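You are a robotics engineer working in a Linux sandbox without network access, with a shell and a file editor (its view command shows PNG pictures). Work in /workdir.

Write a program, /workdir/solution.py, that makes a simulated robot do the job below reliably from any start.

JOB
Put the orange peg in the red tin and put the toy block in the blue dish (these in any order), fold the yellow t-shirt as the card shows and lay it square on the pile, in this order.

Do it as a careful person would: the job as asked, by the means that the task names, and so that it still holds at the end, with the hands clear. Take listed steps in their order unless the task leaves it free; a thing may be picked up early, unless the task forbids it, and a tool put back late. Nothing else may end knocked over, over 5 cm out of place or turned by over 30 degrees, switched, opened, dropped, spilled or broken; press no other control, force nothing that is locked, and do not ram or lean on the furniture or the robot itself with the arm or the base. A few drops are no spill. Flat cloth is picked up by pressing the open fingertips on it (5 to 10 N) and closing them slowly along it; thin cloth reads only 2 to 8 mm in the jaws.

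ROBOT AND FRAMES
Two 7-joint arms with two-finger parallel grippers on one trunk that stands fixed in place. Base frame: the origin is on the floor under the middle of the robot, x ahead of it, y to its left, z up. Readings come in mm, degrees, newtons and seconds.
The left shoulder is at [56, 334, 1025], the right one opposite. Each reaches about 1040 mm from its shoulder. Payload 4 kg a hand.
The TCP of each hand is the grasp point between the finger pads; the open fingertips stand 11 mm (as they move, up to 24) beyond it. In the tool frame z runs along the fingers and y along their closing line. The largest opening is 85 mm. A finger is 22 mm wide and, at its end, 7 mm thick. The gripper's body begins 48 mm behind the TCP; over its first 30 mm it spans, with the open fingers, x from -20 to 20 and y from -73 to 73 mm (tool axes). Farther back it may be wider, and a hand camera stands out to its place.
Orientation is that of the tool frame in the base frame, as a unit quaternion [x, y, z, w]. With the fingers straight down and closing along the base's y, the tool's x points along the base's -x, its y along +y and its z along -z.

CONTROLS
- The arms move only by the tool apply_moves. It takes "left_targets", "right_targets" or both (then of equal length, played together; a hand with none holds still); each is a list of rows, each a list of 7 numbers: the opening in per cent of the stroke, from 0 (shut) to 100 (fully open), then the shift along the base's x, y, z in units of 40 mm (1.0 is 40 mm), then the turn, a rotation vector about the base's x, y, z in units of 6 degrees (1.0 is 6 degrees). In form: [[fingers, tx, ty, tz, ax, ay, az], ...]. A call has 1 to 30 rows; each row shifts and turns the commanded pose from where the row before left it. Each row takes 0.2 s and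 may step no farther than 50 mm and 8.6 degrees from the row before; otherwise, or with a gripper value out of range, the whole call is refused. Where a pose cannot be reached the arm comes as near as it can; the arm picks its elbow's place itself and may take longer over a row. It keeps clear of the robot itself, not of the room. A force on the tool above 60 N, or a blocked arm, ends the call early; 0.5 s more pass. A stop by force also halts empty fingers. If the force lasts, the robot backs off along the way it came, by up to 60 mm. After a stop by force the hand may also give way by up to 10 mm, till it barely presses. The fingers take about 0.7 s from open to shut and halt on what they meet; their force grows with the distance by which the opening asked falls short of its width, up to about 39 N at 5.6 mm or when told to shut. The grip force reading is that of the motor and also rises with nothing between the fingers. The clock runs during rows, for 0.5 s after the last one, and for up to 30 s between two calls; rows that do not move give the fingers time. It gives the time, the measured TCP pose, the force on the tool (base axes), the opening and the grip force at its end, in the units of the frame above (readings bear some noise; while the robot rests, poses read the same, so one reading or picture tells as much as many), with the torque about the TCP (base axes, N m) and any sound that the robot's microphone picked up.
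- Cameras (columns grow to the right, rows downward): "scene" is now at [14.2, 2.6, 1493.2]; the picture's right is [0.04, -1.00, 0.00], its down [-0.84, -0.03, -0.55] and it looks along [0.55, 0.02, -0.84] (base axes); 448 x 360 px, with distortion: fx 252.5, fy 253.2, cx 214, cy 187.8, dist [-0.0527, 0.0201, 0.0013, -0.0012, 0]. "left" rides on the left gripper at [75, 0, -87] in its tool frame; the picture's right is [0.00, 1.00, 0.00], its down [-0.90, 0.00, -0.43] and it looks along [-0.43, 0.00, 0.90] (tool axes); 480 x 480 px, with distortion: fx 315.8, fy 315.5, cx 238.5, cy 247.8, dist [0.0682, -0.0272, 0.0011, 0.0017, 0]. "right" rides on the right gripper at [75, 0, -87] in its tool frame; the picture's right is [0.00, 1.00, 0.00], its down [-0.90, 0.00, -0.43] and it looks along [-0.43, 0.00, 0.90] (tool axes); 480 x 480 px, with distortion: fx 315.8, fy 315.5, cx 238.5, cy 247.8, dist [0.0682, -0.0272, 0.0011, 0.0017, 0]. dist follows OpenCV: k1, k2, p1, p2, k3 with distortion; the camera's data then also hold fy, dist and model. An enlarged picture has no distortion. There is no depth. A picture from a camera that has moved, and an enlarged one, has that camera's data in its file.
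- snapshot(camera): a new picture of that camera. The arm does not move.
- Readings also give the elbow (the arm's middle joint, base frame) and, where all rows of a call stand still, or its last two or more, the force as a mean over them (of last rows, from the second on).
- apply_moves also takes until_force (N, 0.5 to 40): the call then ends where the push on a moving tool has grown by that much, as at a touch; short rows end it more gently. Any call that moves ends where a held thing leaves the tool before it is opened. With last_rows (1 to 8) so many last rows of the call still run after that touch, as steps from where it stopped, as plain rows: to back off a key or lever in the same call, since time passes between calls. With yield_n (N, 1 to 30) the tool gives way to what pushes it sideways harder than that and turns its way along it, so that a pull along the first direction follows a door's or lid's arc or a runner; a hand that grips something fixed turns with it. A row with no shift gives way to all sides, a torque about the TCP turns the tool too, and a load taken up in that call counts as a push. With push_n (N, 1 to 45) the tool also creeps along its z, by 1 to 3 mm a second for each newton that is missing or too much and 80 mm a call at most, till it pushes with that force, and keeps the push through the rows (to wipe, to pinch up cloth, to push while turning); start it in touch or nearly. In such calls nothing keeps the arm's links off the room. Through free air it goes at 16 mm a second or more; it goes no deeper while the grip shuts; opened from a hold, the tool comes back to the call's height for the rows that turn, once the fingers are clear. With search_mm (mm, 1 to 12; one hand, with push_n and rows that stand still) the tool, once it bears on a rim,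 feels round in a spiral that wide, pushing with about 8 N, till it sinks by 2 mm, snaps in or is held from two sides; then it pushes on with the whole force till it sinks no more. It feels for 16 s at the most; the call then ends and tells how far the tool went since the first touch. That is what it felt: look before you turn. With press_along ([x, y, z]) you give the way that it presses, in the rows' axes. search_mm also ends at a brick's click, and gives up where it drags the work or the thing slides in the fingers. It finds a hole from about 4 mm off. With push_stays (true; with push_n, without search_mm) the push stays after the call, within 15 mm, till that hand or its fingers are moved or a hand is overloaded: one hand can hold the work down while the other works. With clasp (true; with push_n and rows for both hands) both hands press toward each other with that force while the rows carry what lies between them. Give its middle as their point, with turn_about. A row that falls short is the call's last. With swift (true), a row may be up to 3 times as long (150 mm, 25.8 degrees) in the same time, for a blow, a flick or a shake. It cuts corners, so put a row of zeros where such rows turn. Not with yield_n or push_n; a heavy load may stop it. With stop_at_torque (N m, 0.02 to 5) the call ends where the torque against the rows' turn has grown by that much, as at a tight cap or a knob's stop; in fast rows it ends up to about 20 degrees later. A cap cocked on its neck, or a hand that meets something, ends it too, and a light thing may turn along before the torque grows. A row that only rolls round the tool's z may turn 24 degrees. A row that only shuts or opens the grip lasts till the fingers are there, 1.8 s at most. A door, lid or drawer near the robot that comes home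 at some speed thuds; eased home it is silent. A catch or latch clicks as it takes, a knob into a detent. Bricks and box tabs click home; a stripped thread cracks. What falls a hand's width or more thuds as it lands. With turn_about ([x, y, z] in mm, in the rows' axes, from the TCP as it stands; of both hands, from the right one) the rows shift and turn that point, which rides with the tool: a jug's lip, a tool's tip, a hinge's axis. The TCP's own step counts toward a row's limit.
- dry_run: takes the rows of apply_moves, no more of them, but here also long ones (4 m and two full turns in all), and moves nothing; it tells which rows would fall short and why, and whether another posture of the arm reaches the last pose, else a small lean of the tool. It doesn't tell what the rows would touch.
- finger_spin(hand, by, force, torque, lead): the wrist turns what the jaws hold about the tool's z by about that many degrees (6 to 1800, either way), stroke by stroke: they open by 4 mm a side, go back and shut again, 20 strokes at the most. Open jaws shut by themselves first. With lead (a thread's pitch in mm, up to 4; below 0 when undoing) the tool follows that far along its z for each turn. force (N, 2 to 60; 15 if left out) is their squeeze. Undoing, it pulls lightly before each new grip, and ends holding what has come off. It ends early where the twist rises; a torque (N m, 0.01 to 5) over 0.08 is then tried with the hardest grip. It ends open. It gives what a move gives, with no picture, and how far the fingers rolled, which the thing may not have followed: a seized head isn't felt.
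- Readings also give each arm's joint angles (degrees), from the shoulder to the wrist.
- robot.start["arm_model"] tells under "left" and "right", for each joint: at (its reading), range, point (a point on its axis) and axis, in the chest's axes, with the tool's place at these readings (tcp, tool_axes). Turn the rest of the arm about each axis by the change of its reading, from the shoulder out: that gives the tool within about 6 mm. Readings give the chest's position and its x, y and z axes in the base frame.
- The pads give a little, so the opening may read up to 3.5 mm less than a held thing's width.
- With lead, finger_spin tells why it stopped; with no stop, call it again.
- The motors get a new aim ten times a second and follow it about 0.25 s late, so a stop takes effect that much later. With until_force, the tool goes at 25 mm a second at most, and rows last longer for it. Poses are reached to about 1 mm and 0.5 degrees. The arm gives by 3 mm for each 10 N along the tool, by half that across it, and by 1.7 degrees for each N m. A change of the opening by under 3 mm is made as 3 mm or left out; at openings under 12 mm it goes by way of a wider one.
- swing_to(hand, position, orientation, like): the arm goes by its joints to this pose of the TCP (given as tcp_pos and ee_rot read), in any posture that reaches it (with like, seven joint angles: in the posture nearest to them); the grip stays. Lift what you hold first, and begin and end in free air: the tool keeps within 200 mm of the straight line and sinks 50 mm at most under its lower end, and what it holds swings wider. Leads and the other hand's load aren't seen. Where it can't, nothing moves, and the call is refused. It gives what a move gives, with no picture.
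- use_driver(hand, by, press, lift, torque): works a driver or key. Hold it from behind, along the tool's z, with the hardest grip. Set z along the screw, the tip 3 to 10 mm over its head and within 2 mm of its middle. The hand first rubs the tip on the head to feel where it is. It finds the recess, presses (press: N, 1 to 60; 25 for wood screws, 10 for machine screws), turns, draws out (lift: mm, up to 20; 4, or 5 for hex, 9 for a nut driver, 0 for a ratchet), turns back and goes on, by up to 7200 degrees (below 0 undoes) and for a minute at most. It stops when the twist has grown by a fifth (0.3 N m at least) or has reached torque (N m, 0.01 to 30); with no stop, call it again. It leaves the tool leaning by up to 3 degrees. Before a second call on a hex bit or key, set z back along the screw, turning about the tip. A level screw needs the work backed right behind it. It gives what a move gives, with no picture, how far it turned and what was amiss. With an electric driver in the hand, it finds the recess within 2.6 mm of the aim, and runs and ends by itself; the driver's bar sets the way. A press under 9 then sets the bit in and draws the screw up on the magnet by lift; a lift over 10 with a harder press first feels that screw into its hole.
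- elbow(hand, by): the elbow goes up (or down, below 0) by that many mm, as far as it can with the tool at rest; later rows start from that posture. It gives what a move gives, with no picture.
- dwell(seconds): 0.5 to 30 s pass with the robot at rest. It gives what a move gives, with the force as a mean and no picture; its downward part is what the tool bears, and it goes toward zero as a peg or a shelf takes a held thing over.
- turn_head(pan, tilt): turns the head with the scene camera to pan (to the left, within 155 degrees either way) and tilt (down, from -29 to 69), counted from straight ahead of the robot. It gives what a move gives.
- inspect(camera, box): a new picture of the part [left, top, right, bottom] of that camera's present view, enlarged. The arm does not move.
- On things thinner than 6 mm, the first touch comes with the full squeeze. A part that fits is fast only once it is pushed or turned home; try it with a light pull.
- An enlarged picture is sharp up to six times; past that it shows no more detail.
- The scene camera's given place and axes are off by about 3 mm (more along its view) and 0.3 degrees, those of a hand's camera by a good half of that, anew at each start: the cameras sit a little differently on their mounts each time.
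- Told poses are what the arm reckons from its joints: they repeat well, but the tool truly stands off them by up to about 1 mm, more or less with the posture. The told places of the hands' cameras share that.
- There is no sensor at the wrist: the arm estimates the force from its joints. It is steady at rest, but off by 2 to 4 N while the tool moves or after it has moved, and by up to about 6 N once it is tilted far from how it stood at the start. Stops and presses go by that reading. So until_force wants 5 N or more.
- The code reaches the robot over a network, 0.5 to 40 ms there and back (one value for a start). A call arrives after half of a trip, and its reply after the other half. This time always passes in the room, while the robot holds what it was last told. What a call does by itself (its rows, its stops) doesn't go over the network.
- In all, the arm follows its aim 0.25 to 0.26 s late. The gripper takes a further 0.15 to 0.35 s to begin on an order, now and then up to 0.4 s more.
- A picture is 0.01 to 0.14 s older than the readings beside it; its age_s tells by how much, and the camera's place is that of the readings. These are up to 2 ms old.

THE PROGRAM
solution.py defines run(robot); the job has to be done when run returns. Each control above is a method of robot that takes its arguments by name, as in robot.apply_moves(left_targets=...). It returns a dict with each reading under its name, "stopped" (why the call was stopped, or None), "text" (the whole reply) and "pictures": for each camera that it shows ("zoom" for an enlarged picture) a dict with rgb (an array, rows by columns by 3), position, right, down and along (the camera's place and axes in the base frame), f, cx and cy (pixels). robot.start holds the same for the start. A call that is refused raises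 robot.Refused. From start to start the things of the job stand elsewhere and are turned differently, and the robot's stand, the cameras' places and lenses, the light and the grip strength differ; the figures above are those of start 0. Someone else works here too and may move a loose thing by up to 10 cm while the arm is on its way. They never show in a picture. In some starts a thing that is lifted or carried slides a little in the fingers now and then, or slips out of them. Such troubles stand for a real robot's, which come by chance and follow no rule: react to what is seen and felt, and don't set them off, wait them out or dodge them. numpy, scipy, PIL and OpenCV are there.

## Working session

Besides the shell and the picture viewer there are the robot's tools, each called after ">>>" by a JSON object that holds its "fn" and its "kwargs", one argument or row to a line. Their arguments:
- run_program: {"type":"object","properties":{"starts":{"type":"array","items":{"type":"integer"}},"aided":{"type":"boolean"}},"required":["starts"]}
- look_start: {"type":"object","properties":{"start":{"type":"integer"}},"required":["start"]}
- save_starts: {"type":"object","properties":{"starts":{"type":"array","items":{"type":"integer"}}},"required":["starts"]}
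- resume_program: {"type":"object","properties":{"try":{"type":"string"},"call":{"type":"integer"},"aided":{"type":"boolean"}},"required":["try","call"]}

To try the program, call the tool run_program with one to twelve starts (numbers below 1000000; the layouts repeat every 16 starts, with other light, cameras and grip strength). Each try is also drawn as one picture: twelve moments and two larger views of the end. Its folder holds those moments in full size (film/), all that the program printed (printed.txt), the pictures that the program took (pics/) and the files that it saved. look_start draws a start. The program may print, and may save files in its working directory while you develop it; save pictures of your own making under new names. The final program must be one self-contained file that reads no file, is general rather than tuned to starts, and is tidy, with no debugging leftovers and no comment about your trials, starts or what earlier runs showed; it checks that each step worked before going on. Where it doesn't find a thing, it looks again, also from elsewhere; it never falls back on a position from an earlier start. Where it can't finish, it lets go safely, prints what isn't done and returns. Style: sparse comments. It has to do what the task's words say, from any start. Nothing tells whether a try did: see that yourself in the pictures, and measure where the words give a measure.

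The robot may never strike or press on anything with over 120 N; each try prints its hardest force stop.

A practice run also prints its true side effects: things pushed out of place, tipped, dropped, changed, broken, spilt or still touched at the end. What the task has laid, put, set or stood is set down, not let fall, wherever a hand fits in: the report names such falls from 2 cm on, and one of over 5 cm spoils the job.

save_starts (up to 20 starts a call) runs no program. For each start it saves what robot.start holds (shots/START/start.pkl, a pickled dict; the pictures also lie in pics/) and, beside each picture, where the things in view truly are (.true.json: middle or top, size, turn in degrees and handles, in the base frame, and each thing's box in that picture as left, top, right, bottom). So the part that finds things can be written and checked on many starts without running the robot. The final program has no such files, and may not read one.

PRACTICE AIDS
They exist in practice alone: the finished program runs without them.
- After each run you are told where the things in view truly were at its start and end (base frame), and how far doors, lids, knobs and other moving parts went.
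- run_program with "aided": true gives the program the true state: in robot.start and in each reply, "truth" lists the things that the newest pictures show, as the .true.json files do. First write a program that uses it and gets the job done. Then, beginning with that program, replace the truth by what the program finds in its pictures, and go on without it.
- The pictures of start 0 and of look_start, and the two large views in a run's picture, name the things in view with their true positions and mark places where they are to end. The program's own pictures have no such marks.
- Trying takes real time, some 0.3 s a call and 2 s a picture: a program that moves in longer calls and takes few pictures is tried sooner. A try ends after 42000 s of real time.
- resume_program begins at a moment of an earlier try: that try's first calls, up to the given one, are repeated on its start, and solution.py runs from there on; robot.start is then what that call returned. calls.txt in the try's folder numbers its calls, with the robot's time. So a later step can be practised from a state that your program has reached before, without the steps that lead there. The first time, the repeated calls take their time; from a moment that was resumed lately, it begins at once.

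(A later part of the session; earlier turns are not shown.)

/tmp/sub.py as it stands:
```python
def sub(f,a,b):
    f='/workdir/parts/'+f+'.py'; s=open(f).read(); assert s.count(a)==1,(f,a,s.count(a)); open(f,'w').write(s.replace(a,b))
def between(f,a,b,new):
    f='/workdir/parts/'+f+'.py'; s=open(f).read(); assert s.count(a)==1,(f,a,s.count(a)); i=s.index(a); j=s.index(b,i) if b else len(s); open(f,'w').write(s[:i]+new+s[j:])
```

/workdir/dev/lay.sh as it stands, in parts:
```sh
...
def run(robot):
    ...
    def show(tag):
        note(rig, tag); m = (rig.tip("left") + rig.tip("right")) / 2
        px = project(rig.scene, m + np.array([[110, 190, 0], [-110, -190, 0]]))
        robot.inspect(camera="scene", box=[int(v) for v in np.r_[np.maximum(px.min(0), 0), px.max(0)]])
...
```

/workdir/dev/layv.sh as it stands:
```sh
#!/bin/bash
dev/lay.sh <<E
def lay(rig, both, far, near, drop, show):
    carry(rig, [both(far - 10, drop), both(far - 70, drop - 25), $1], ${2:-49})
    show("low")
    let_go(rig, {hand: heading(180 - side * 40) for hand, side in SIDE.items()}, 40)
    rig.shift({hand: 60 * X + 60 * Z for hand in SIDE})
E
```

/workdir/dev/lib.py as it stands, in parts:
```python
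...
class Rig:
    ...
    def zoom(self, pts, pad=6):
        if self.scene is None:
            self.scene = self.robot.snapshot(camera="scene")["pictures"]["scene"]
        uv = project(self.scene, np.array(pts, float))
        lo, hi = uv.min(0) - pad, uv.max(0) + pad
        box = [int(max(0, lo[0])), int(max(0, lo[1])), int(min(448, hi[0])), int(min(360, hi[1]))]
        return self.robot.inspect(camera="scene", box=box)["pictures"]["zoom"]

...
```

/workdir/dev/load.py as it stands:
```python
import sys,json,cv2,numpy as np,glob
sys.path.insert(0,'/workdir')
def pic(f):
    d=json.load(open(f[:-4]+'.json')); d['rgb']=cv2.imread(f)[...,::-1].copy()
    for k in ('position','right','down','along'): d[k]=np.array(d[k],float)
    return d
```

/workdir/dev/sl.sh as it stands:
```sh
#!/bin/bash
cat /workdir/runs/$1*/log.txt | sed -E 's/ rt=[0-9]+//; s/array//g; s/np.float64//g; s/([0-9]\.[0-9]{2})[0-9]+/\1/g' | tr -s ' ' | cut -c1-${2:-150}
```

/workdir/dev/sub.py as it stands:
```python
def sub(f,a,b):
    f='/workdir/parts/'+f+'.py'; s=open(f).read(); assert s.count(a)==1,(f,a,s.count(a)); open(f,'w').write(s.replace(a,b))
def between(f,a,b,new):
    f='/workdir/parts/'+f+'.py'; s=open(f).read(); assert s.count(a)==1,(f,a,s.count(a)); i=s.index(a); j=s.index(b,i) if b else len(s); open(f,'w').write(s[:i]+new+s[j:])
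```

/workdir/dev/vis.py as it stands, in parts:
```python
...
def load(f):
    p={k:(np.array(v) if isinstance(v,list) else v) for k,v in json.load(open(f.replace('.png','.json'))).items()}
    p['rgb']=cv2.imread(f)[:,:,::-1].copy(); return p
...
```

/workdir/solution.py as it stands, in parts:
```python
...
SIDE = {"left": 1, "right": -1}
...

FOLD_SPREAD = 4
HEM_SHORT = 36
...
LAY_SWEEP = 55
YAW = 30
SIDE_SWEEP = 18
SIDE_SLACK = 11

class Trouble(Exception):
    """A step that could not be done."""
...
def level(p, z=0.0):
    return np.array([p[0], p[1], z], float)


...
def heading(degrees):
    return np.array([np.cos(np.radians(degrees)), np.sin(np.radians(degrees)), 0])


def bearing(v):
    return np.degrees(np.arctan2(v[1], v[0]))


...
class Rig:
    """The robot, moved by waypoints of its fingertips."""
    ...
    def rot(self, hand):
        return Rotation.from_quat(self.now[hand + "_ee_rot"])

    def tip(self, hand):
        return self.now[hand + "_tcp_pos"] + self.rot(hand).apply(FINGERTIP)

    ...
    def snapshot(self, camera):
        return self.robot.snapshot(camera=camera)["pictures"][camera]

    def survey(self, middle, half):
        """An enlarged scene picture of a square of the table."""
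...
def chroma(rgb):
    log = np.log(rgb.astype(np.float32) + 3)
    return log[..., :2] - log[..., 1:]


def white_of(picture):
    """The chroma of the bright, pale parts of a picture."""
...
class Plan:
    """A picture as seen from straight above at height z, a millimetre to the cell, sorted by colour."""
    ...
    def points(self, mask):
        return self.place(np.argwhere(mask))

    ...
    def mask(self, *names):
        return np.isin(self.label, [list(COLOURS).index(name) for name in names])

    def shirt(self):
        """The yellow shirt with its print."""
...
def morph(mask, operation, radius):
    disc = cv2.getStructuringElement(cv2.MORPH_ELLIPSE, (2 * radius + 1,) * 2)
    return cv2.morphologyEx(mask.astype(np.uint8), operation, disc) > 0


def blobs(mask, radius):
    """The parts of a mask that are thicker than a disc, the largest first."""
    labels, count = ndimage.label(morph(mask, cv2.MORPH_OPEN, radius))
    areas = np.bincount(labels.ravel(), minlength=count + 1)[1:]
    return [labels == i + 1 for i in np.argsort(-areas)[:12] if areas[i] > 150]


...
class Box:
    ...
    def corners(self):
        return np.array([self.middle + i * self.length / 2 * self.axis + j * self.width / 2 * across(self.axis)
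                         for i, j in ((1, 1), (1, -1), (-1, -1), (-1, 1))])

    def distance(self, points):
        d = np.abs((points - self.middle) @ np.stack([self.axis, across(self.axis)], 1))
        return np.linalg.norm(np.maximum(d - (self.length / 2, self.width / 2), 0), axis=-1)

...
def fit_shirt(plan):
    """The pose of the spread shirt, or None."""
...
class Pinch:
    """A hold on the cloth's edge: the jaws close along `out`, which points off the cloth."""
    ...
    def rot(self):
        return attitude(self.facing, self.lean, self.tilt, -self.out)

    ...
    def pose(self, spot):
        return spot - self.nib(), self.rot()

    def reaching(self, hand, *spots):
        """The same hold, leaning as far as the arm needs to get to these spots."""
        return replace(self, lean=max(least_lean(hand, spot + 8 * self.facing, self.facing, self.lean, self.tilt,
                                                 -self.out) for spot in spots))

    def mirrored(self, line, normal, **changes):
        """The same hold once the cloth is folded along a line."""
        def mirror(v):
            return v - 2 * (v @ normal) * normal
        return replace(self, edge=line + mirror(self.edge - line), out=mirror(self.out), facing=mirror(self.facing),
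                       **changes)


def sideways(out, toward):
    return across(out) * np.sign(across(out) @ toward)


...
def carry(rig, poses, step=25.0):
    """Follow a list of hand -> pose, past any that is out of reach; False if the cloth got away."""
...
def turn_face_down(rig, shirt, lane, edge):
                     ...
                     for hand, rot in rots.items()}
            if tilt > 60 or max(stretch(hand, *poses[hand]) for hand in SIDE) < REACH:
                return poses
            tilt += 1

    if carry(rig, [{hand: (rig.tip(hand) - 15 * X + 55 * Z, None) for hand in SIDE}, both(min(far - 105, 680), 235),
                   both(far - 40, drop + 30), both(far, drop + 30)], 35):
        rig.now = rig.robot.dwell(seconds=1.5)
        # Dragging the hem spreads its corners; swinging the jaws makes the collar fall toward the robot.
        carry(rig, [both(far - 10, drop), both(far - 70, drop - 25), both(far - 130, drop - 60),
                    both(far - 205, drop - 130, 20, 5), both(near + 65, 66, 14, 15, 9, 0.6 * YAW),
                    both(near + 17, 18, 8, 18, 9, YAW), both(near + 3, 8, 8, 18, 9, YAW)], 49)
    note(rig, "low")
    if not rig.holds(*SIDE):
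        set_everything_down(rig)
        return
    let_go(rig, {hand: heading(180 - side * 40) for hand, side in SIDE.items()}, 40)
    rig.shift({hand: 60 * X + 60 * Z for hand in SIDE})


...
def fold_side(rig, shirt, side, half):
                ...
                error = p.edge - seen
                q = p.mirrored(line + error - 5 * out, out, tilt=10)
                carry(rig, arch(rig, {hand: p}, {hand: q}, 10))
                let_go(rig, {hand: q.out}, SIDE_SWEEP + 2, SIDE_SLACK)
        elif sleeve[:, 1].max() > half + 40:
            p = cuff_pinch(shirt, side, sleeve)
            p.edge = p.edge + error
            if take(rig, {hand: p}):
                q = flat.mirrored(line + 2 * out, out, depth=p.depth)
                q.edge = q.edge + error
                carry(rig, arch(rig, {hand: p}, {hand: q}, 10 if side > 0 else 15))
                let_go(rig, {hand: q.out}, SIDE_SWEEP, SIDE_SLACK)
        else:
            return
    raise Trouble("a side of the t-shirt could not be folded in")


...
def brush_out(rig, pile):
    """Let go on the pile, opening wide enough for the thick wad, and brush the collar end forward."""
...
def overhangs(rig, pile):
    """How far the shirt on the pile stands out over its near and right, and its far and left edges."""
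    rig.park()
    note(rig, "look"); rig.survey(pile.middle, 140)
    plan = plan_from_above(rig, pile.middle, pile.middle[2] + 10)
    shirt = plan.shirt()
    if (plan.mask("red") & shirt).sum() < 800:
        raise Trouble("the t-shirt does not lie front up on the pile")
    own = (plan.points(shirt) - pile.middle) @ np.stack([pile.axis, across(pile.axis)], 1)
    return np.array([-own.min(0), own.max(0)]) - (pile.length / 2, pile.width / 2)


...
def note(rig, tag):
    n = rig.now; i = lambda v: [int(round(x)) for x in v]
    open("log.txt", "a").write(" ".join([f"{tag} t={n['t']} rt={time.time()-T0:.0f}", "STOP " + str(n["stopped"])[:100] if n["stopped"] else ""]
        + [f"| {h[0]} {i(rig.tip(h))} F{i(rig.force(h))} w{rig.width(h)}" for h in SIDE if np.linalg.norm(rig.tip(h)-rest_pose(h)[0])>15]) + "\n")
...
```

View /tmp/a.png

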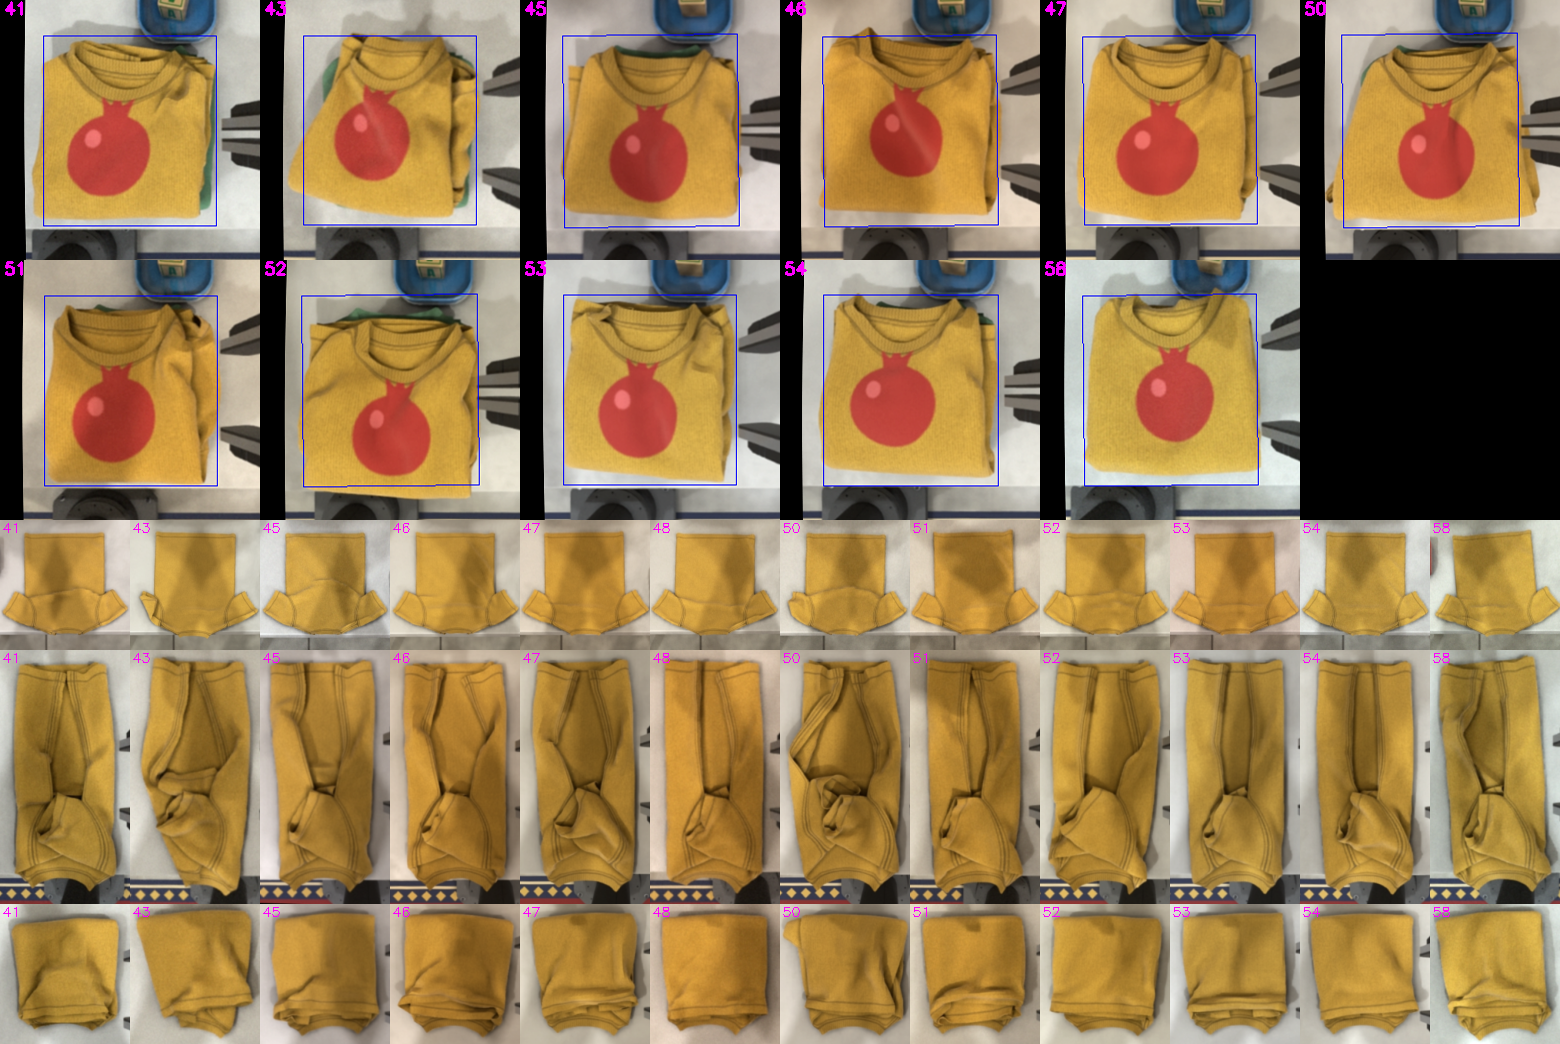

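```bash
cd /workdir && python3 dev/grid.py 044_start43,044_start50 zoom 10,12,13 6 260 0.05,0.15,0.7,0.85; cp /tmp/a.png /tmp/b.png; python3 dev/grid.py 044_start48,044_start52 '_[rz]' -3,-2,-1 6 260; python3 -c "
import cv2,numpy as np
cv2.imwrite('/tmp/a.png',np.vstack([cv2.imread('/tmp/b.png'),cv2.imread('/tmp/a.png')]))"; for s in 43 50; do dev/sl.sh 044_start$s 110 | sed -n '4,7p;9,18p' | grep -v ^down; done;  dev/sl.sh 044_start52 | tail -11 | head -7
```

```text
picked t=63.6 | r [559, -154, 769] F[1, 0, -2] w31.8
vessel 3 t=66.0 | r [770, -288, 787] F[2, 0, 0] w31.8
shirt Shirt(hem=([416.77, 43.71, 743. ]), axis=([1., 0., 0.]), scale=([1., 1.]), match=(0.97), face_up=np.True
edge 390.0 lane 18.75 t=86.3 
shut t=98.3 | l [745, 168, 745] F[3, -3, 7] w3.8 | r [745, -89, 745] F[2, -2, 7] w4.9
low t=108.1 | l [439, 157, 749] F[2, -4, -1] w4.5 | r [439, -119, 749] F[4, 3, 3] w3.1
shirt Shirt(hem=([754.93, 22.99, 743. ]), axis=([-1. , 0.01, 0. ]), scale=([0.96, 0.98]), match=(0.95), face_u
side 147 204 t=119.0 
offset [-6.5] t=125.3 | l [715, 161, 785] F[0, -3, 0] w36.4
shut t=129.9 | l [716, 138, 743] F[0, 1, 7] w2.4
side 89 173 t=141.5 
offset [3.5] t=147.1 | l [469, 166, 784] F[1, -2, 2] w30.4
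picked t=58.0 | r [768, -219, 767] F[0, -1, 0] w32.0
vessel 3 t=59.9 | r [693, -369, 785] F[-1, 1, 0] w32.0
shirt Shirt(hem=([434.49, 59.59, 743. ]), axis=([ 1. , -0.04, 0. ]), scale=([0.99, 0.99]), match=(0.97), face_
edge 393.0 lane 19.24 t=79.3 
shut t=90.8 | l [767, 179, 745] F[3, 0, 8] w4.0 | r [757, -78, 745] F[4, -1, 8] w3.6
low t=100.6 | l [442, 157, 748] F[0, -2, 1] w4.0 | r [441, -119, 748] F[0, 2, 2] w3.6
shirt Shirt(hem=([755.8 , 14.58, 743. ]), axis=([-1. , 0.02, 0. ]), scale=([0.94, 0.97]), match=(0.97), face_u
side 145 209 t=110.6 
offset [4.5] t=117.2 | l [717, 151, 784] F[0, -1, 1] w36.0
shut t=121.5 | l [720, 138, 744] F[-1, 2, 9] w2.8
side 76 197 t=133.4 
offset [10.5] t=138.9 | l [506, 206, 784] F[-1, 0, 1] w29.6
pile Box(middle=([ 531.85, -330.08, 800.4 ]), axis=([1. , 0.01, 0. ]), length=199.0, width=183.0) t=252.2 | r [433, -395, 938] F[-1, 0, -1] w40.3
down t=261.7 | l [469, 69, 750] F[-2, 1, 7] w65.5 | r [466, -8, 750] F[-2, -1, 3] w64.4
shut t=264.6 | l [503, 65, 750] F[0, 0, 8] w5.8 | r [498, -7, 752] F[-4, 0, 9] w4.3
behind 21 t=266.7 | l [523, 65, 822] F[-1, -1, 0] w5.0 | r [518, -10, 822] F[-2, -1, 2] w4.3
hang t=272.8 | l [431, -305, 979] F[1, -1, 1] w5.0 | r [429, -385, 978] F[-2, 3, 0] w4.3
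laid t=276.2 | l [572, -305, 822] F[-2, 0, 1] w5.0 | r [574, -384, 821] F[-3, 1, 2] w4.3
look t=288.1 
```

View /tmp/a.png

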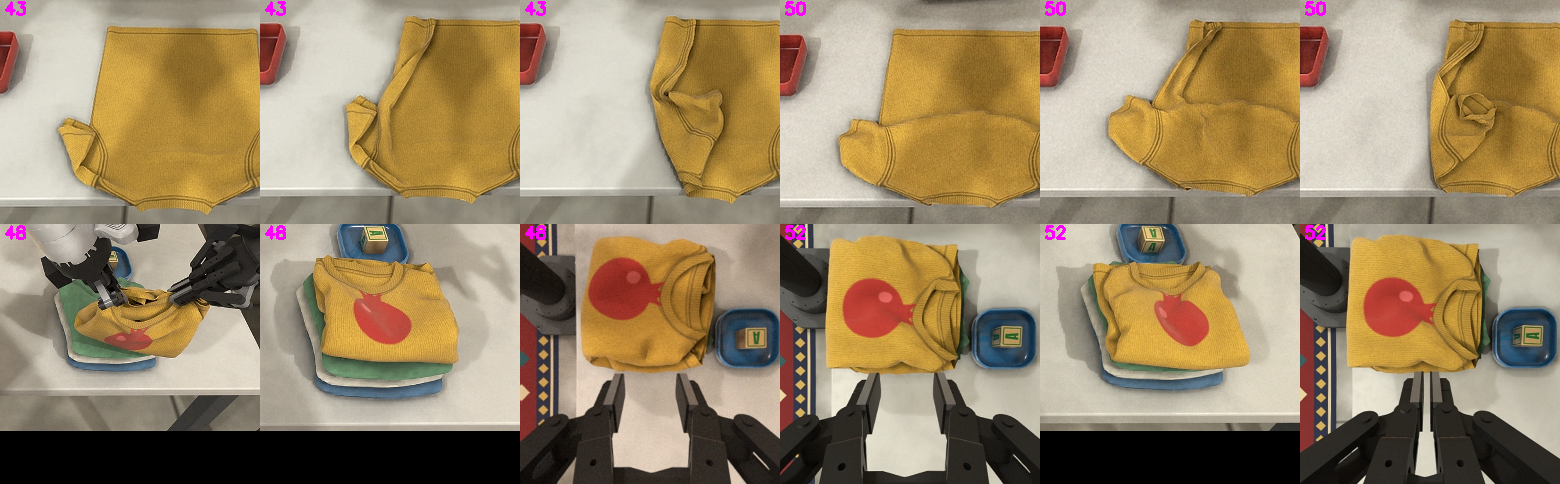

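```bash
cd /workdir && python3 - <<'E'
import sys,re; sys.path[:0]=['/workdir/dev','/workdir']
from load import *
from solution import *
from numpy import array
for r in sorted(glob.glob('/workdir/runs/044*')+glob.glob('/workdir/runs/033*')):
    fs=sorted(glob.glob(r+'/pics/*right.png')); p=pic(fs[-1]); L=open(r+'/log.txt').read(); pile=eval(re.findall(r'^pile (Box\(.*\)) t=',L,re.M)[-1])
    plan=Plan(p,pile.middle,70,811); m=~morph(plan.mask('red'),cv2.MORPH_DILATE,4)
    ws=np.array([white_of(pic(f)) for f in fs])
    if plan.mask('shirt')[m].mean()<0.97 or np.abs(ws-ws.mean(0)).max()>0.05: print(r[-11:],'white',white_of(p),np.median(ws,0),np.ptp(ws,axis=0),'tint',np.median(plan.tint[m],0),'shirt %.2f'%plan.mask('shirt')[m].mean())
r='/workdir/runs/044_start48'
for f in sorted(glob.glob(r+'/pics/*right.png'))[-7:]:
    p=pic(f); t=chroma(cv2.blur(p['rgb'],(5,5))); w=white_of(p); m=(t[...,1]-w[1]>0.5)&(p['rgb'][...,0]>70); print(f[-13:],w,np.median(t[m],0)-w if m.any() else '')
print(chroma(cv2.blur(p['rgb'],(9,9)))[[60,250,400],[440,20,240]],p['rgb'][[60,250,400],[440,20,240]])
E
grep -n dwell runs/044_start{43,50}/calls.txt
```

```text
033_start42 white [0.05 0.1 ] [0.05 0.1 ] [0.01 0.02] tint [0.23 0.8 ] shirt 0.90
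044_start43 white [0.02 0.06] [0.02 0.06] [0.01 0.02] tint [0.23 0.79] shirt 0.96
157_right.png [0.09 0.1 ] [0.25 0.82]
171_right.png [0.09 0.1 ] [0.25 0.82]
183_right.png [0.09 0.09] [0.24 0.81]
191_right.png [0.09 0.1 ] [0.24 0.84]
196_right.png [0.09 0.1 ] [0.26 0.84]
198_right.png [0.09 0.1 ] [0.17 0.53]
222_right.png [0.09 0.1 ] [0.24 0.8 ]
[[0.13 0.14]
 [0.87 0.08]
 [0.09 0.1 ]] [[116 101  87]
 [ 99  37  32]
 [174 159 143]]
runs/044_start43/calls.txt:76:76 104.4 s dwell
runs/044_start50/calls.txt:76:76 97.0 s dwell
```

```bash
cd /workdir && python3 - <<'E'
import sys,re; sys.path[:0]=['/workdir/dev','/workdir']
from load import *
from solution import *
from numpy import array
r='/workdir/runs/044_start48'
fs=sorted(glob.glob(r+'/pics/*right.png')); p=pic(fs[-1]); L=open(r+'/log.txt').read(); pile=eval(re.findall(r'^pile (Box\(.*\)) t=',L,re.M)[-1])
plan=Plan(p,pile.middle,135,811)
a=np.ascontiguousarray(plan.rgb[...,::-1]); cv2.polylines(a,[np.int32((pile.corners()[:,:2]-plan.corner)[:,::-1])],True,(255,0,0),1)
b=np.uint8(np.stack([plan.shirt(),plan.mask('shirt'),plan.mask('red')],-1))*255
cv2.imwrite('/tmp/a.png',np.hstack([a,b])[::-1,::-1])
E
```

```text
(no output)
```

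View /tmp/a.png

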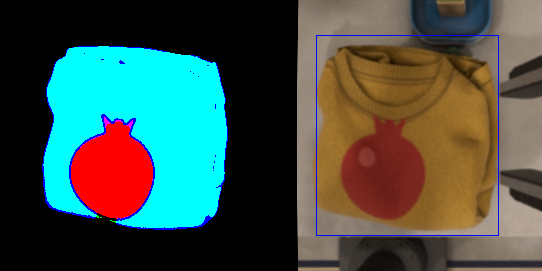

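```bash
cd /workdir/dev && python3 - <<'E'
from sub import *
sub('d','''    shirt = plan.shirt()
    if (plan.mask("red") & shirt).sum() < 800:
        raise Trouble("the t-shirt does not lie front up on the pile")
    own = (plan.points(shirt) - pile.middle)''','''    cloth, red = plan.points(plan.shirt()), plan.points(plan.mask("red"))
    if len(cloth) < 10000 or np.count_nonzero(pile.distance(red) == 0) < 800:
        raise Trouble("the t-shirt does not lie front up on the pile")
    own = (cloth - pile.middle)''')
sub('d','''                q = flat.mirrored(line + 2 * out, out, depth=p.depth)
                q.edge = q.edge + error
''','''                # Folding the seam in draws the cuff a little way from where it lay flat.
                drawn = flat.edge + error - p.edge
                edge = p.edge + drawn * 22 / max(22, np.linalg.norm(drawn))
                note(rig, f"drawn {drawn.round()}")
                q = replace(flat, edge=edge).mirrored(line + error + 2 * out, out, depth=p.depth)
''')
sub('a','YAW = 30\nSIDE_SWEEP = 18\nSIDE_SLACK = 11','YAW = 22\nSIDE_SWEEP = 10\nSIDE_SLACK = 22')
sub('a','FOLD_SPREAD = 4','FOLD_SPREAD = 5')
E
cat > loss.py <<'E'
import sys,re; sys.path[:0]=['/workdir/dev','/workdir']
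from load import *
from solution import *
from numpy import array
for r in [r for k in sys.argv[1].split(',') for r in sorted(glob.glob(f'/workdir/runs/{k}*'))]:
    fs=sorted(glob.glob(r+'/pics/*right.png')); L=open(r+'/log.txt').read(); p=pic(fs[-1-('stroke' in L)]); pile=eval(re.findall(r'^pile (Box\(.*\)) t=',L,re.M)[-1])
    plan=Plan(p,pile.middle,135,813); u=(plan.points(plan.shirt())-pile.middle)@pile.axis
    top=Plan(p,pile.middle,105,826); red=(top.points(blobs(top.mask('red'),1)[0])-pile.middle)@pile.axis
    print(r.split('start')[1],'b',*re.findall(r'^bundle.*length=(\d+)',L,re.M),': %d+%d+%d=%d'%(red.min()-u.min(),np.ptp(red),u.max()-red.max(),np.ptp(u)),end=' | ')
E
python3 loss.py 033,044; python3 - <<'E'
import sys,re; sys.path[:0]=['/workdir/dev','/workdir']
from load import *
from solution import *
from numpy import array
for s in (46,47):
    r=f'/workdir/runs/044_start{s}'; p=pic(sorted(glob.glob(r+'/pics/*zoom.png'))[8]); plan=Plan(p,array([630,40,740]),330); sh=fit_shirt(plan)
    u=(plan.points(plan.shirt())-sh.hem)@sh.axis; red=(plan.points(blobs(plan.mask('red')&plan.shirt(),1)[0])-sh.hem)@sh.axis; print('\nflat',u.min(),red.min(),red.max(),u.max())
E
grep -o '"folded green[^}]*}' -m1 $(ls /workdir/shots/0/pics/*scene*true.json | head -1) | cut -c1-400; python3 -c "
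import json,glob
d=json.load(open(glob.glob('/workdir/shots/0/**/*scene*true.json',recursive=True)[0])); print([t for t in (d if isinstance(d,list) else d.get('things',d)) if 'green' in str(t)])"
```

```text
30 b 210 : 31+91+57=179 | 31 b 211 : 37+93+66=197 | 32 b 215 : 34+92+67=195 | 34 b 203 : 25+93+69=188 | 35 b 219 : 37+92+63=192 | 36 b 208 : 34+90+71=195 | 37 b 200 : 36+86+57=179 | 38 b 210 : 22+92+76=191 | 39 b 217 : 41+91+65=198 | 40 b 213 : 37+89+66=192 | 42 b 173 : 44+83+51=179 | 44 b 204 : 31+93+68=192 | 41 b 193 : 25+93+64=182 | 43 b 219 : 41+91+58=190 | 45 b 208 : 20+91+66=177 | 46 b 207 : 42+86+62=191 | 47 b 210 : 31+91+66=188 | 48 b 207 : 16+94+71=181 | 50 b 206 : 22+93+64=180 | 51 b 200 : 27+93+64=184 | 52 b 202 : 31+90+66=187 | 53 b 208 : 29+92+66=187 | 54 b 208 : 28+91+61=180 | 58 b 218 : 38+91+62=192 | 
flat -1.0453550382204526 237.2850967233558 325.3419247244065 394.91887105704325

flat -0.8586186353667694 238.39889022907633 326.2891935778816 396.0760376849557
"folded green t-shirt", "centre": [531.0, -280.0, 791.0], "size": [180.0, 199.0, 20.0], "yaw": -90.0, "tilt": 0, "foot_top_z": [781.0, 801.0], "box": [273, 154, 329, 200]}
[{'name': 'folded green t-shirt', 'centre': [531.0, -280.0, 791.0], 'size': [180.0, 199.0, 20.0], 'yaw': -90.0, 'tilt': 0, 'foot_top_z': [781.0, 801.0], 'box': [273, 154, 329, 200]}]
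```

```bash
cd /workdir && sed -i 's/heading(180 - side \* 40) for hand, side in SIDE.items()}, 40)/heading(180 - side * ${3:-40}) for hand, side in SIDE.items()}, 40, ${4:-11})/' dev/layv.sh && sed -i 's/\[\[110, 190, 0\], \[-110, -190, 0\]\]/[[130, 260, 0], [-100, -260, 0]]/' dev/lay.sh && dev/layv.sh 'both(far - 130, drop - 60), both(far - 205, drop - 130, 20, 5), both(near + 65, 66, 14, 15, 9, 13), both(near + 17, 18, 8, 18, 9, 22), both(near + 3, 8, 8, 18, 9, 22)' 49 55 18
```

```text
(no output)
```

>>> {"fn": "resume_program", "kwargs": {
  "try": "044_start43",
  "call": 76
}}

```text
start 43: the program ran to its end; ended at 119 s after 9 calls; force stops 0; side effects: none; picture: runs/045_start43/film.png
truly, at the start (base frame, mm): orange peg middle [473.0, 322.0, 748.0], turned -24.0 degrees; red tin top [655.0, 385.0, 744.0], turned -90.0 degrees; toy block middle [561.0, -155.0, 756.0], turned -71.0 degrees; blue dish top [770.0, -289.0, 744.0], turned 100.0 degrees; yellow t-shirt middle [625.0, 40.0, 742.0], its own corners (two of the hem, then the upper outer ends) [[420.0, 191.0, 742.0], [420.0, -111.0, 743.0], [726.0, -190.0, 743.0], [726.0, 270.0, 743.0]], the middle of its top edge [805.0, 40.0, 742.0], 100% lying open; red tin middle [655.0, 385.0, 760.0], turned -90.0 degrees; folded green t-shirt middle [530.0, -330.0, 791.0], turned -90.0 degrees; folded cream t-shirt middle [532.0, -325.0, 770.0], turned -89.0 degrees; folded blue t-shirt middle [527.0, -331.0, 750.0], turned -91.0 degrees; blue dish middle [770.0, -289.0, 750.0], turned 100.0 degrees
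truly, at the end (base frame, mm): orange peg middle [657.0, 384.0, 752.0], turned 9.0 degrees; red tin top [655.0, 385.0, 744.0], turned -90.0 degrees; toy block middle [770.0, -287.0, 760.0], turned -86.0 degrees; blue dish top [770.0, -289.0, 744.0], turned 100.0 degrees; yellow t-shirt middle [554.0, 22.0, 743.0], its own corners (two of the hem, then the upper outer ends) [[760.0, 164.0, 742.0], [750.0, -131.0, 746.0], [450.0, -201.0, 751.0], [463.0, 250.0, 750.0]], the middle of its top edge [380.0, 27.0, 739.0], 100% lying open; folded green t-shirt middle [530.0, -330.0, 791.0], turned -90.0 degrees; folded cream t-shirt middle [532.0, -325.0, 770.0], turned -89.0 degrees; folded blue t-shirt middle [527.0, -331.0, 750.0], turned -91.0 degrees; red tin middle [655.0, 385.0, 760.0], turned -90.0 degrees
```

>>> {"fn": "resume_program", "kwargs": {
  "try": "044_start50",
  "call": 76
}}

```text
start 50: the program ran to its end; ended at 112 s after 9 calls; force stops 0; side effects: none; picture: runs/046_start50/film.png
truly, at the start (base frame, mm): orange peg middle [471.0, 388.0, 748.0], turned 29.0 degrees; red tin top [655.0, 385.0, 744.0], turned -90.0 degrees; toy block middle [770.0, -219.0, 756.0], turned -109.0 degrees; blue dish top [695.0, -370.0, 744.0], turned -90.0 degrees; yellow t-shirt middle [641.0, 57.0, 742.0], its own corners (two of the hem, then the upper outer ends) [[442.0, 215.0, 742.0], [430.0, -85.0, 742.0], [732.0, -177.0, 743.0], [751.0, 283.0, 743.0]], the middle of its top edge [821.0, 49.0, 742.0], 100% lying open; red tin middle [655.0, 385.0, 760.0], turned -90.0 degrees; folded green t-shirt middle [530.0, -330.0, 791.0], turned -90.0 degrees; folded cream t-shirt middle [532.0, -325.0, 770.0], turned -89.0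 degrees; folded blue t-shirt middle [527.0, -331.0, 750.0], turned -91.0 degrees; blue dish middle [695.0, -370.0, 750.0], turned -90.0 degrees
truly, at the end (base frame, mm): orange peg middle [656.0, 384.0, 752.0], turned 6.0 degrees; red tin top [655.0, 385.0, 744.0], turned -90.0 degrees; toy block middle [696.0, -370.0, 760.0], turned -93.0 degrees; blue dish top [695.0, -370.0, 744.0], turned -90.0 degrees; yellow t-shirt middle [557.0, 24.0, 744.0], its own corners (two of the hem, then the upper outer ends) [[756.0, 169.0, 742.0], [753.0, -127.0, 744.0], [466.0, -195.0, 754.0], [483.0, 217.0, 741.0]], the middle of its top edge [394.0, 27.0, 742.0], 97% lying open; folded green t-shirt middle [530.0, -330.0, 791.0], turned -90.0 degrees; folded cream t-shirt middle [532.0, -325.0, 770.0], turned -89.0 degrees; folded blue t-shirt middle [527.0, -331.0, 750.0], turned -91.0 degrees; red tin middle [655.0, 385.0, 760.0], turned -90.0 degrees; blue dish middle [695.0, -370.0, 750.0], turned -90.0 degrees
```

>>> {"fn": "resume_program", "kwargs": {
  "try": "033_start42",
  "call": 76
}}

```text
start 42: the program ran to its end; ended at 117 s after 9 calls; force stops 0; side effects: none; picture: runs/047_start42/film.png
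truly, at the start (base frame, mm): orange peg middle [478.0, 402.0, 748.0], turned 177.0 degrees; red tin top [655.0, 285.0, 744.0], turned -90.0 degrees; toy block middle [766.0, -326.0, 756.0], turned 104.0 degrees; blue dish top [695.0, -470.0, 744.0], turned -90.0 degrees; yellow t-shirt middle [639.0, -38.0, 742.0], its own corners (two of the hem, then the upper outer ends) [[437.0, 116.0, 742.0], [431.0, -185.0, 742.0], [735.0, -270.0, 743.0], [744.0, 190.0, 743.0]], the middle of its top edge [819.0, -42.0, 742.0], 100% lying open; folded green t-shirt middle [530.0, -430.0, 791.0], turned -90.0 degrees; folded cream t-shirt middle [532.0, -425.0, 770.0], turned -89.0 degrees; red tin middle [655.0, 285.0, 760.0], turned -90.0 degrees; folded blue t-shirt middle [527.0, -431.0, 750.0], turned -91.0 degrees; blue dish middle [695.0, -470.0, 750.0], turned -90.0 degrees; folding card middle [934.0, 31.0, 873.0], turned -91.0 degrees
truly, at the end (base frame, mm): orange peg middle [658.0, 286.0, 752.0], turned 172.0 degrees; red tin top [655.0, 285.0, 744.0], turned -90.0 degrees; toy block middle [696.0, -471.0, 760.0], turned -12.0 degrees; blue dish top [695.0, -470.0, 744.0], turned -90.0 degrees; yellow t-shirt middle [547.0, -30.0, 743.0], its own corners (two of the hem, then the upper outer ends) [[744.0, 124.0, 742.0], [749.0, -170.0, 742.0], [446.0, -253.0, 747.0], [458.0, 187.0, 753.0]], the middle of its top edge [380.0, -36.0, 736.0], 99% lying open; folded green t-shirt middle [530.0, -430.0, 791.0], turned -90.0 degrees; folded cream t-shirt middle [532.0, -425.0, 770.0], turned -89.0 degrees; folded blue t-shirt middle [527.0, -431.0, 750.0], turned -91.0 degrees; blue dish middle [695.0, -470.0, 750.0], turned -90.0 degrees; red tin middle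 [655.0, 285.0, 760.0], turned -90.0 degrees
```

```bash
cd /workdir && python3 dev/grid.py 045,046,047 zoom 0,1 6 260; grep -h '!!' runs/04[567]*/log.txt | cut -c1-200; for s in 45 48 54; do t=$(grep -oP '^hang t=\K[0-9.]+' runs/044_start$s/log.txt); grep -m1 " $t s" runs/044_start$s/calls.txt; done
```

```text
177 274.9 s apply_moves
177 273.5 s apply_moves
192 297.3 s apply_moves
```

View /tmp/a.png

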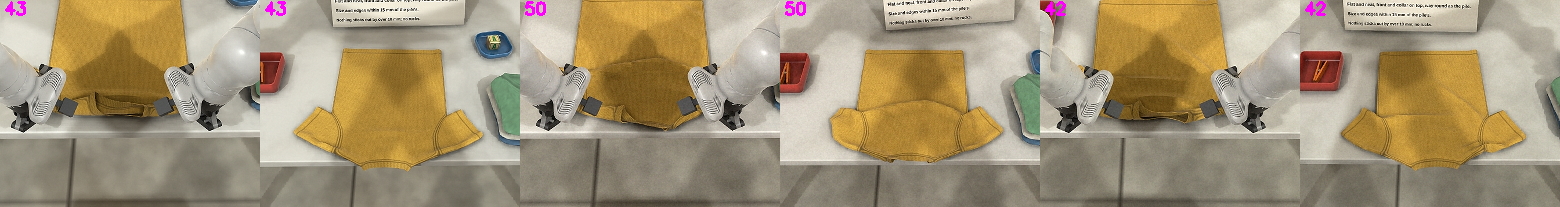

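```bash
cd /workdir && dev/layv.sh 'both(far - 130, drop - 60), both(far - 205, drop - 130, 20), both(near + 65, 66, 14, 0, 9), both(near + 15, 18, 8, 4.5, 9), both(near + 6, 9, 8, 10, 9, 5), both(near + 3, 8, 8, 18, 9, 26)' 49 45 14
```

```text
(no output)
```

>>> {"fn": "resume_program", "kwargs": {
  "try": "044_start50",
  "call": 76
}}

```text
start 50: the program ran to its end; ended at 111 s after 9 calls; force stops 0; side effects: none; picture: runs/048_start50/film.png
truly, at the start (base frame, mm): orange peg middle [471.0, 388.0, 748.0], turned 29.0 degrees; red tin top [655.0, 385.0, 744.0], turned -90.0 degrees; toy block middle [770.0, -219.0, 756.0], turned -109.0 degrees; blue dish top [695.0, -370.0, 744.0], turned -90.0 degrees; yellow t-shirt middle [641.0, 57.0, 742.0], its own corners (two of the hem, then the upper outer ends) [[442.0, 215.0, 742.0], [430.0, -85.0, 742.0], [732.0, -177.0, 743.0], [751.0, 283.0, 743.0]], the middle of its top edge [821.0, 49.0, 742.0], 100% lying open; red tin middle [655.0, 385.0, 760.0], turned -90.0 degrees; folded green t-shirt middle [530.0, -330.0, 791.0], turned -90.0 degrees; folded cream t-shirt middle [532.0, -325.0, 770.0], turned -89.0 degrees; folded blue t-shirt middle [527.0, -331.0, 750.0], turned -91.0 degrees; blue dish middle [695.0, -370.0, 750.0], turned -90.0 degrees
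truly, at the end (base frame, mm): orange peg middle [656.0, 384.0, 752.0], turned 6.0 degrees; red tin top [655.0, 385.0, 744.0], turned -90.0 degrees; toy block middle [696.0, -370.0, 760.0], turned -93.0 degrees; blue dish top [695.0, -370.0, 744.0], turned -90.0 degrees; yellow t-shirt middle [557.0, 24.0, 744.0], its own corners (two of the hem, then the upper outer ends) [[755.0, 170.0, 742.0], [753.0, -125.0, 742.0], [467.0, -195.0, 753.0], [472.0, 242.0, 754.0]], the middle of its top edge [392.0, 26.0, 742.0], 98% lying open; folded green t-shirt middle [530.0, -330.0, 791.0], turned -90.0 degrees; folded cream t-shirt middle [532.0, -325.0, 770.0], turned -89.0 degrees; folded blue t-shirt middle [527.0, -331.0, 750.0], turned -91.0 degrees; red tin middle [655.0, 385.0, 760.0], turned -90.0 degrees; blue dish middle [695.0, -370.0, 750.0], turned -90.0 degrees
```

>>> {"fn": "resume_program", "kwargs": {
  "try": "033_start42",
  "call": 76
}}

```text
start 42: the program ran to its end; ended at 117 s after 9 calls; force stops 0; side effects: none; picture: runs/049_start42/film.png
truly, at the start (base frame, mm): orange peg middle [478.0, 402.0, 748.0], turned 177.0 degrees; red tin top [655.0, 285.0, 744.0], turned -90.0 degrees; toy block middle [766.0, -326.0, 756.0], turned 104.0 degrees; blue dish top [695.0, -470.0, 744.0], turned -90.0 degrees; yellow t-shirt middle [639.0, -38.0, 742.0], its own corners (two of the hem, then the upper outer ends) [[437.0, 116.0, 742.0], [431.0, -185.0, 742.0], [735.0, -270.0, 743.0], [744.0, 190.0, 743.0]], the middle of its top edge [819.0, -42.0, 742.0], 100% lying open; folded green t-shirt middle [530.0, -430.0, 791.0], turned -90.0 degrees; folded cream t-shirt middle [532.0, -425.0, 770.0], turned -89.0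 degrees; red tin middle [655.0, 285.0, 760.0], turned -90.0 degrees; folded blue t-shirt middle [527.0, -431.0, 750.0], turned -91.0 degrees; blue dish middle [695.0, -470.0, 750.0], turned -90.0 degrees; folding card middle [934.0, 31.0, 873.0], turned -91.0 degrees
truly, at the end (base frame, mm): orange peg middle [658.0, 286.0, 752.0], turned 172.0 degrees; red tin top [655.0, 285.0, 744.0], turned -90.0 degrees; toy block middle [696.0, -471.0, 760.0], turned -12.0 degrees; blue dish top [695.0, -470.0, 744.0], turned -90.0 degrees; yellow t-shirt middle [545.0, -30.0, 743.0], its own corners (two of the hem, then the upper outer ends) [[740.0, 127.0, 742.0], [747.0, -167.0, 742.0], [448.0, -253.0, 748.0], [453.0, 186.0, 753.0]], the middle of its top edge [381.0, -38.0, 734.0], 98% lying open; folded green t-shirt middle [530.0, -430.0, 791.0], turned -90.0 degrees; folded cream t-shirt middle [532.0, -425.0, 770.0], turned -89.0 degrees; folded blue t-shirt middle [527.0, -431.0, 750.0], turned -91.0 degrees; blue dish middle [695.0, -470.0, 750.0], turned -90.0 degrees; red tin middle [655.0, 285.0, 760.0], turned -90.0 degrees
```

```bash
cd /workdir && python3 dev/grid.py 048,049 zoom 0,1 4 330; grep -h '!!' runs/04[89]*/log.txt | cut -c1-200
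```

```text
(no output)
```

View /tmp/a.png

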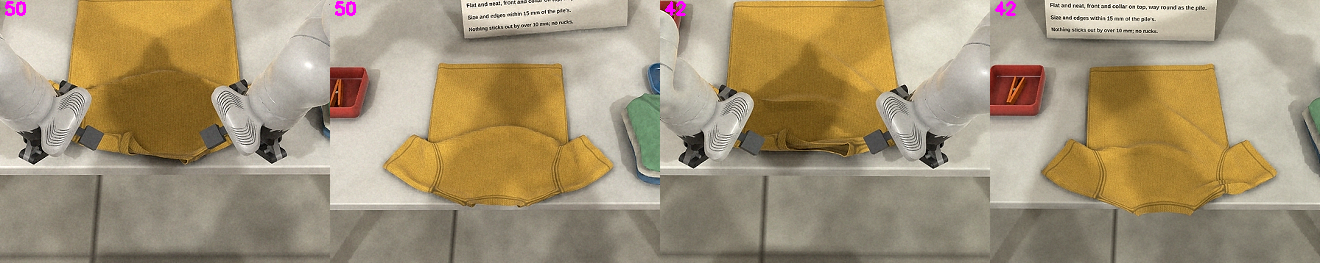

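```bash
cd /workdir/dev && python3 - <<'E'
from sub import *
between('d','        # Dragging the hem spreads','    note(rig, "low")','''        # Dragging the hem spreads its corners; the last swing of the jaws tips the collar toward the robot.
        carry(rig, [both(far - 10, drop), both(far - 70, drop - 25), both(far - 130, drop - 60),
                    both(far - 205, drop - 130, 20), both(near + 65, 66, 14, 0, 9), both(near + 15, 18, 8, 5, 9),
                    both(near + 5, 9, 8, 10, 9, 5), both(near + 2, 8, 8, 18, 9, 24)], 49)
''')
sub('d','heading(180 - side * 40) for hand, side in SIDE.items()}, 40)','heading(180 - side * 45) for hand, side in SIDE.items()}, 40, 14)')
sub('a','YAW = 22\n','')
E
cat > top.sh <<'S'
#!/bin/bash
# usage: top.sh < def lay(rig, both, drop, pile); resumes at 'hang'
cd /workdir; cat parts/{a,b,c,d,e,dev}.py > solution.py
python3 - >> solution.py <<'P'
import glob,re
print("from numpy import array\nPILES = {")
for f in glob.glob('/workdir/runs/044*/log.txt'):
    L=open(f).read(); m=re.findall(r'^pile (Box\(.*\)) t=',L,re.M); t=re.findall(r'^hang t=([0-9.]+)',L,re.M)
    if m and t: print(f"  {t[-1]}: {m[-1]},")
print("}")
P
cat >> solution.py
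cat >> solution.py <<'P'

def run(robot):
    rig = Rig(robot); rig.gap = {h: 0 for h in SIDE}
    rig.scene = rig.snapshot("scene")
    pile = PILES[min(PILES, key=lambda t: abs(t - rig.now["t"]))]
    note(rig, f"pile {pile}")
    sp = {h: rig.tip(h) + rig.rot(h).apply([-11, 0, 0]) for h in SIDE}; top = pile.middle[2]
    drop = np.mean([s[2] for s in sp.values()]) - top - 25
    def both(forward, z, k=1, tilt=0):
        poses = {}
        for hand in SIDE:
            facing = heading(bearing(pile.axis) - SIDE[hand] * (90 - 8 * k))
            spot = level(sp[hand] + (forward - 5) * pile.axis, top + z)
            poses[hand] = Pinch(spot, sideways(facing, -pile.axis), facing, 36, 0, tilt).reaching(hand, spot + Z * 8).pose(spot)
        return poses
    lay(rig, both, drop, pile)
    note(rig, f"end {overhangs(rig, pile).round().ravel()}")
P
S
chmod +x top.sh; ./top.sh <<'E'
def lay(rig, both, drop, pile):
    global LAY_SWEEP
    LAY_SWEEP = 70
    ps = [both(5 + k * (drop - 20), 14 * k + (drop - 3) * (1 - k ** 1.4)) for k in np.linspace(0, 1, 9)]
    carry(rig, ps); note(rig, "laid"); rig.survey(pile.middle, 140)
    brush_out(rig, pile)
E
```

```text
(no output)
```

>>> {"fn": "resume_program", "kwargs": {
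  "try": "044_start45",
  "call": 177
}}

```text
start 45: the program ran to its end; ended at 301 s after 12 calls; force stops 0; side effects: none; picture: runs/050_start45/film.png
truly, at the start (base frame, mm): orange peg middle [599.0, 328.0, 748.0], turned 24.0 degrees; red tin top [568.0, 482.0, 744.0], turned -106.0 degrees; toy block middle [725.0, -205.0, 756.0], turned 108.0 degrees; blue dish top [695.0, -320.0, 744.0], turned -90.0 degrees; yellow t-shirt middle [625.0, 90.0, 742.0], its own corners (two of the hem, then the upper outer ends) [[420.0, 241.0, 742.0], [420.0, -61.0, 743.0], [726.0, -140.0, 743.0], [726.0, 320.0, 743.0]], the middle of its top edge [805.0, 90.0, 742.0], 100% lying open; red tin middle [568.0, 482.0, 760.0], turned -106.0 degrees; folded green t-shirt middle [531.0, -280.0, 791.0], turned -90.0 degrees; folded cream t-shirt middle [532.0, -275.0, 770.0], turned -89.0 degrees
truly, at the end (base frame, mm): orange peg middle [569.0, 481.0, 752.0], turned 15.0 degrees; red tin top [568.0, 482.0, 744.0], turned -106.0 degrees; toy block middle [696.0, -321.0, 760.0], turned -179.0 degrees; blue dish top [695.0, -320.0, 744.0], turned -90.0 degrees; yellow t-shirt middle [504.0, -287.0, 818.0], its own corners (two of the hem, then the upper outer ends) [[583.0, -243.0, 810.0], [582.0, -317.0, 810.0], [515.0, -240.0, 814.0], [495.0, -329.0, 826.0]], the middle of its top edge [591.0, -291.0, 809.0], 23% lying open; folded green t-shirt middle [531.0, -280.0, 791.0], turned -90.0 degrees; folded cream t-shirt middle [532.0, -275.0, 770.0], turned -89.0 degrees; folded blue t-shirt middle [527.0, -281.0, 750.0], turned -91.0 degrees; blue dish middle [695.0, -320.0, 750.0], turned -90.0 degrees; red tin middle [568.0,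 482.0, 760.0], turned -106.0 degrees
```

>>> {"fn": "resume_program", "kwargs": {
  "try": "044_start48",
  "call": 177
}}

```text
start 48: the program ran to its end; ended at 295 s after 12 calls; force stops 0; side effects: none; picture: runs/051_start48/film.png
truly, at the start (base frame, mm): orange peg middle [529.0, 347.0, 748.0], turned -12.0 degrees; red tin top [655.0, 435.0, 744.0], turned -90.0 degrees; toy block middle [752.0, -198.0, 756.0], turned -147.0 degrees; blue dish top [695.0, -320.0, 744.0], turned -90.0 degrees; yellow t-shirt middle [640.0, 113.0, 742.0], its own corners (two of the hem, then the upper outer ends) [[443.0, 274.0, 742.0], [427.0, -27.0, 742.0], [729.0, -123.0, 743.0], [753.0, 337.0, 743.0]], the middle of its top edge [820.0, 103.0, 742.0], 100% lying open; folded green t-shirt middle [530.0, -280.0, 791.0], turned -90.0 degrees; folded cream t-shirt middle [532.0, -275.0, 770.0], turned -89.0 degrees; folded blue t-shirt middle [527.0, -281.0, 750.0], turned -91.0 degrees; red tin middle [655.0, 435.0, 760.0], turned -90.0 degrees; blue dish middle [695.0, -320.0, 750.0], turned -90.0 degrees
truly, at the end (base frame, mm): orange peg middle [657.0, 432.0, 752.0], turned 7.0 degrees; red tin top [655.0, 435.0, 744.0], turned -90.0 degrees; toy block middle [697.0, -321.0, 760.0], turned -179.0 degrees; blue dish top [695.0, -320.0, 744.0], turned -90.0 degrees; yellow t-shirt middle [509.0, -282.0, 817.0], its own corners (two of the hem, then the upper outer ends) [[591.0, -254.0, 809.0], [576.0, -319.0, 809.0], [497.0, -254.0, 813.0], [504.0, -329.0, 826.0]], the middle of its top edge [594.0, -272.0, 817.0], 25% lying open; folded green t-shirt middle [530.0, -280.0, 791.0], turned -90.0 degrees; folded cream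 t-shirt middle [532.0, -275.0, 770.0], turned -89.0 degrees; folded blue t-shirt middle [527.0, -281.0, 750.0], turned -91.0 degrees; blue dish middle [695.0, -320.0, 750.0], turned -90.0 degrees; red tin middle [655.0, 435.0, 760.0], turned -90.0 degrees
```

```bash
cd /workdir/dev && ./top.sh <<'E'
def lay(rig, both, drop, pile):
    ps = [both(5 + (drop - 8) * np.sin(a), 14 * np.sin(a) + (drop - 5) * np.cos(a), 1, -20 * np.sin(a)) for a in np.linspace(0, np.pi / 2, 10)]
    carry(rig, ps + [both(drop - 3, 14)]); note(rig, "laid"); rig.survey(pile.middle, 140)
    brush_out(rig, pile)
E
```

```text
(no output)
```

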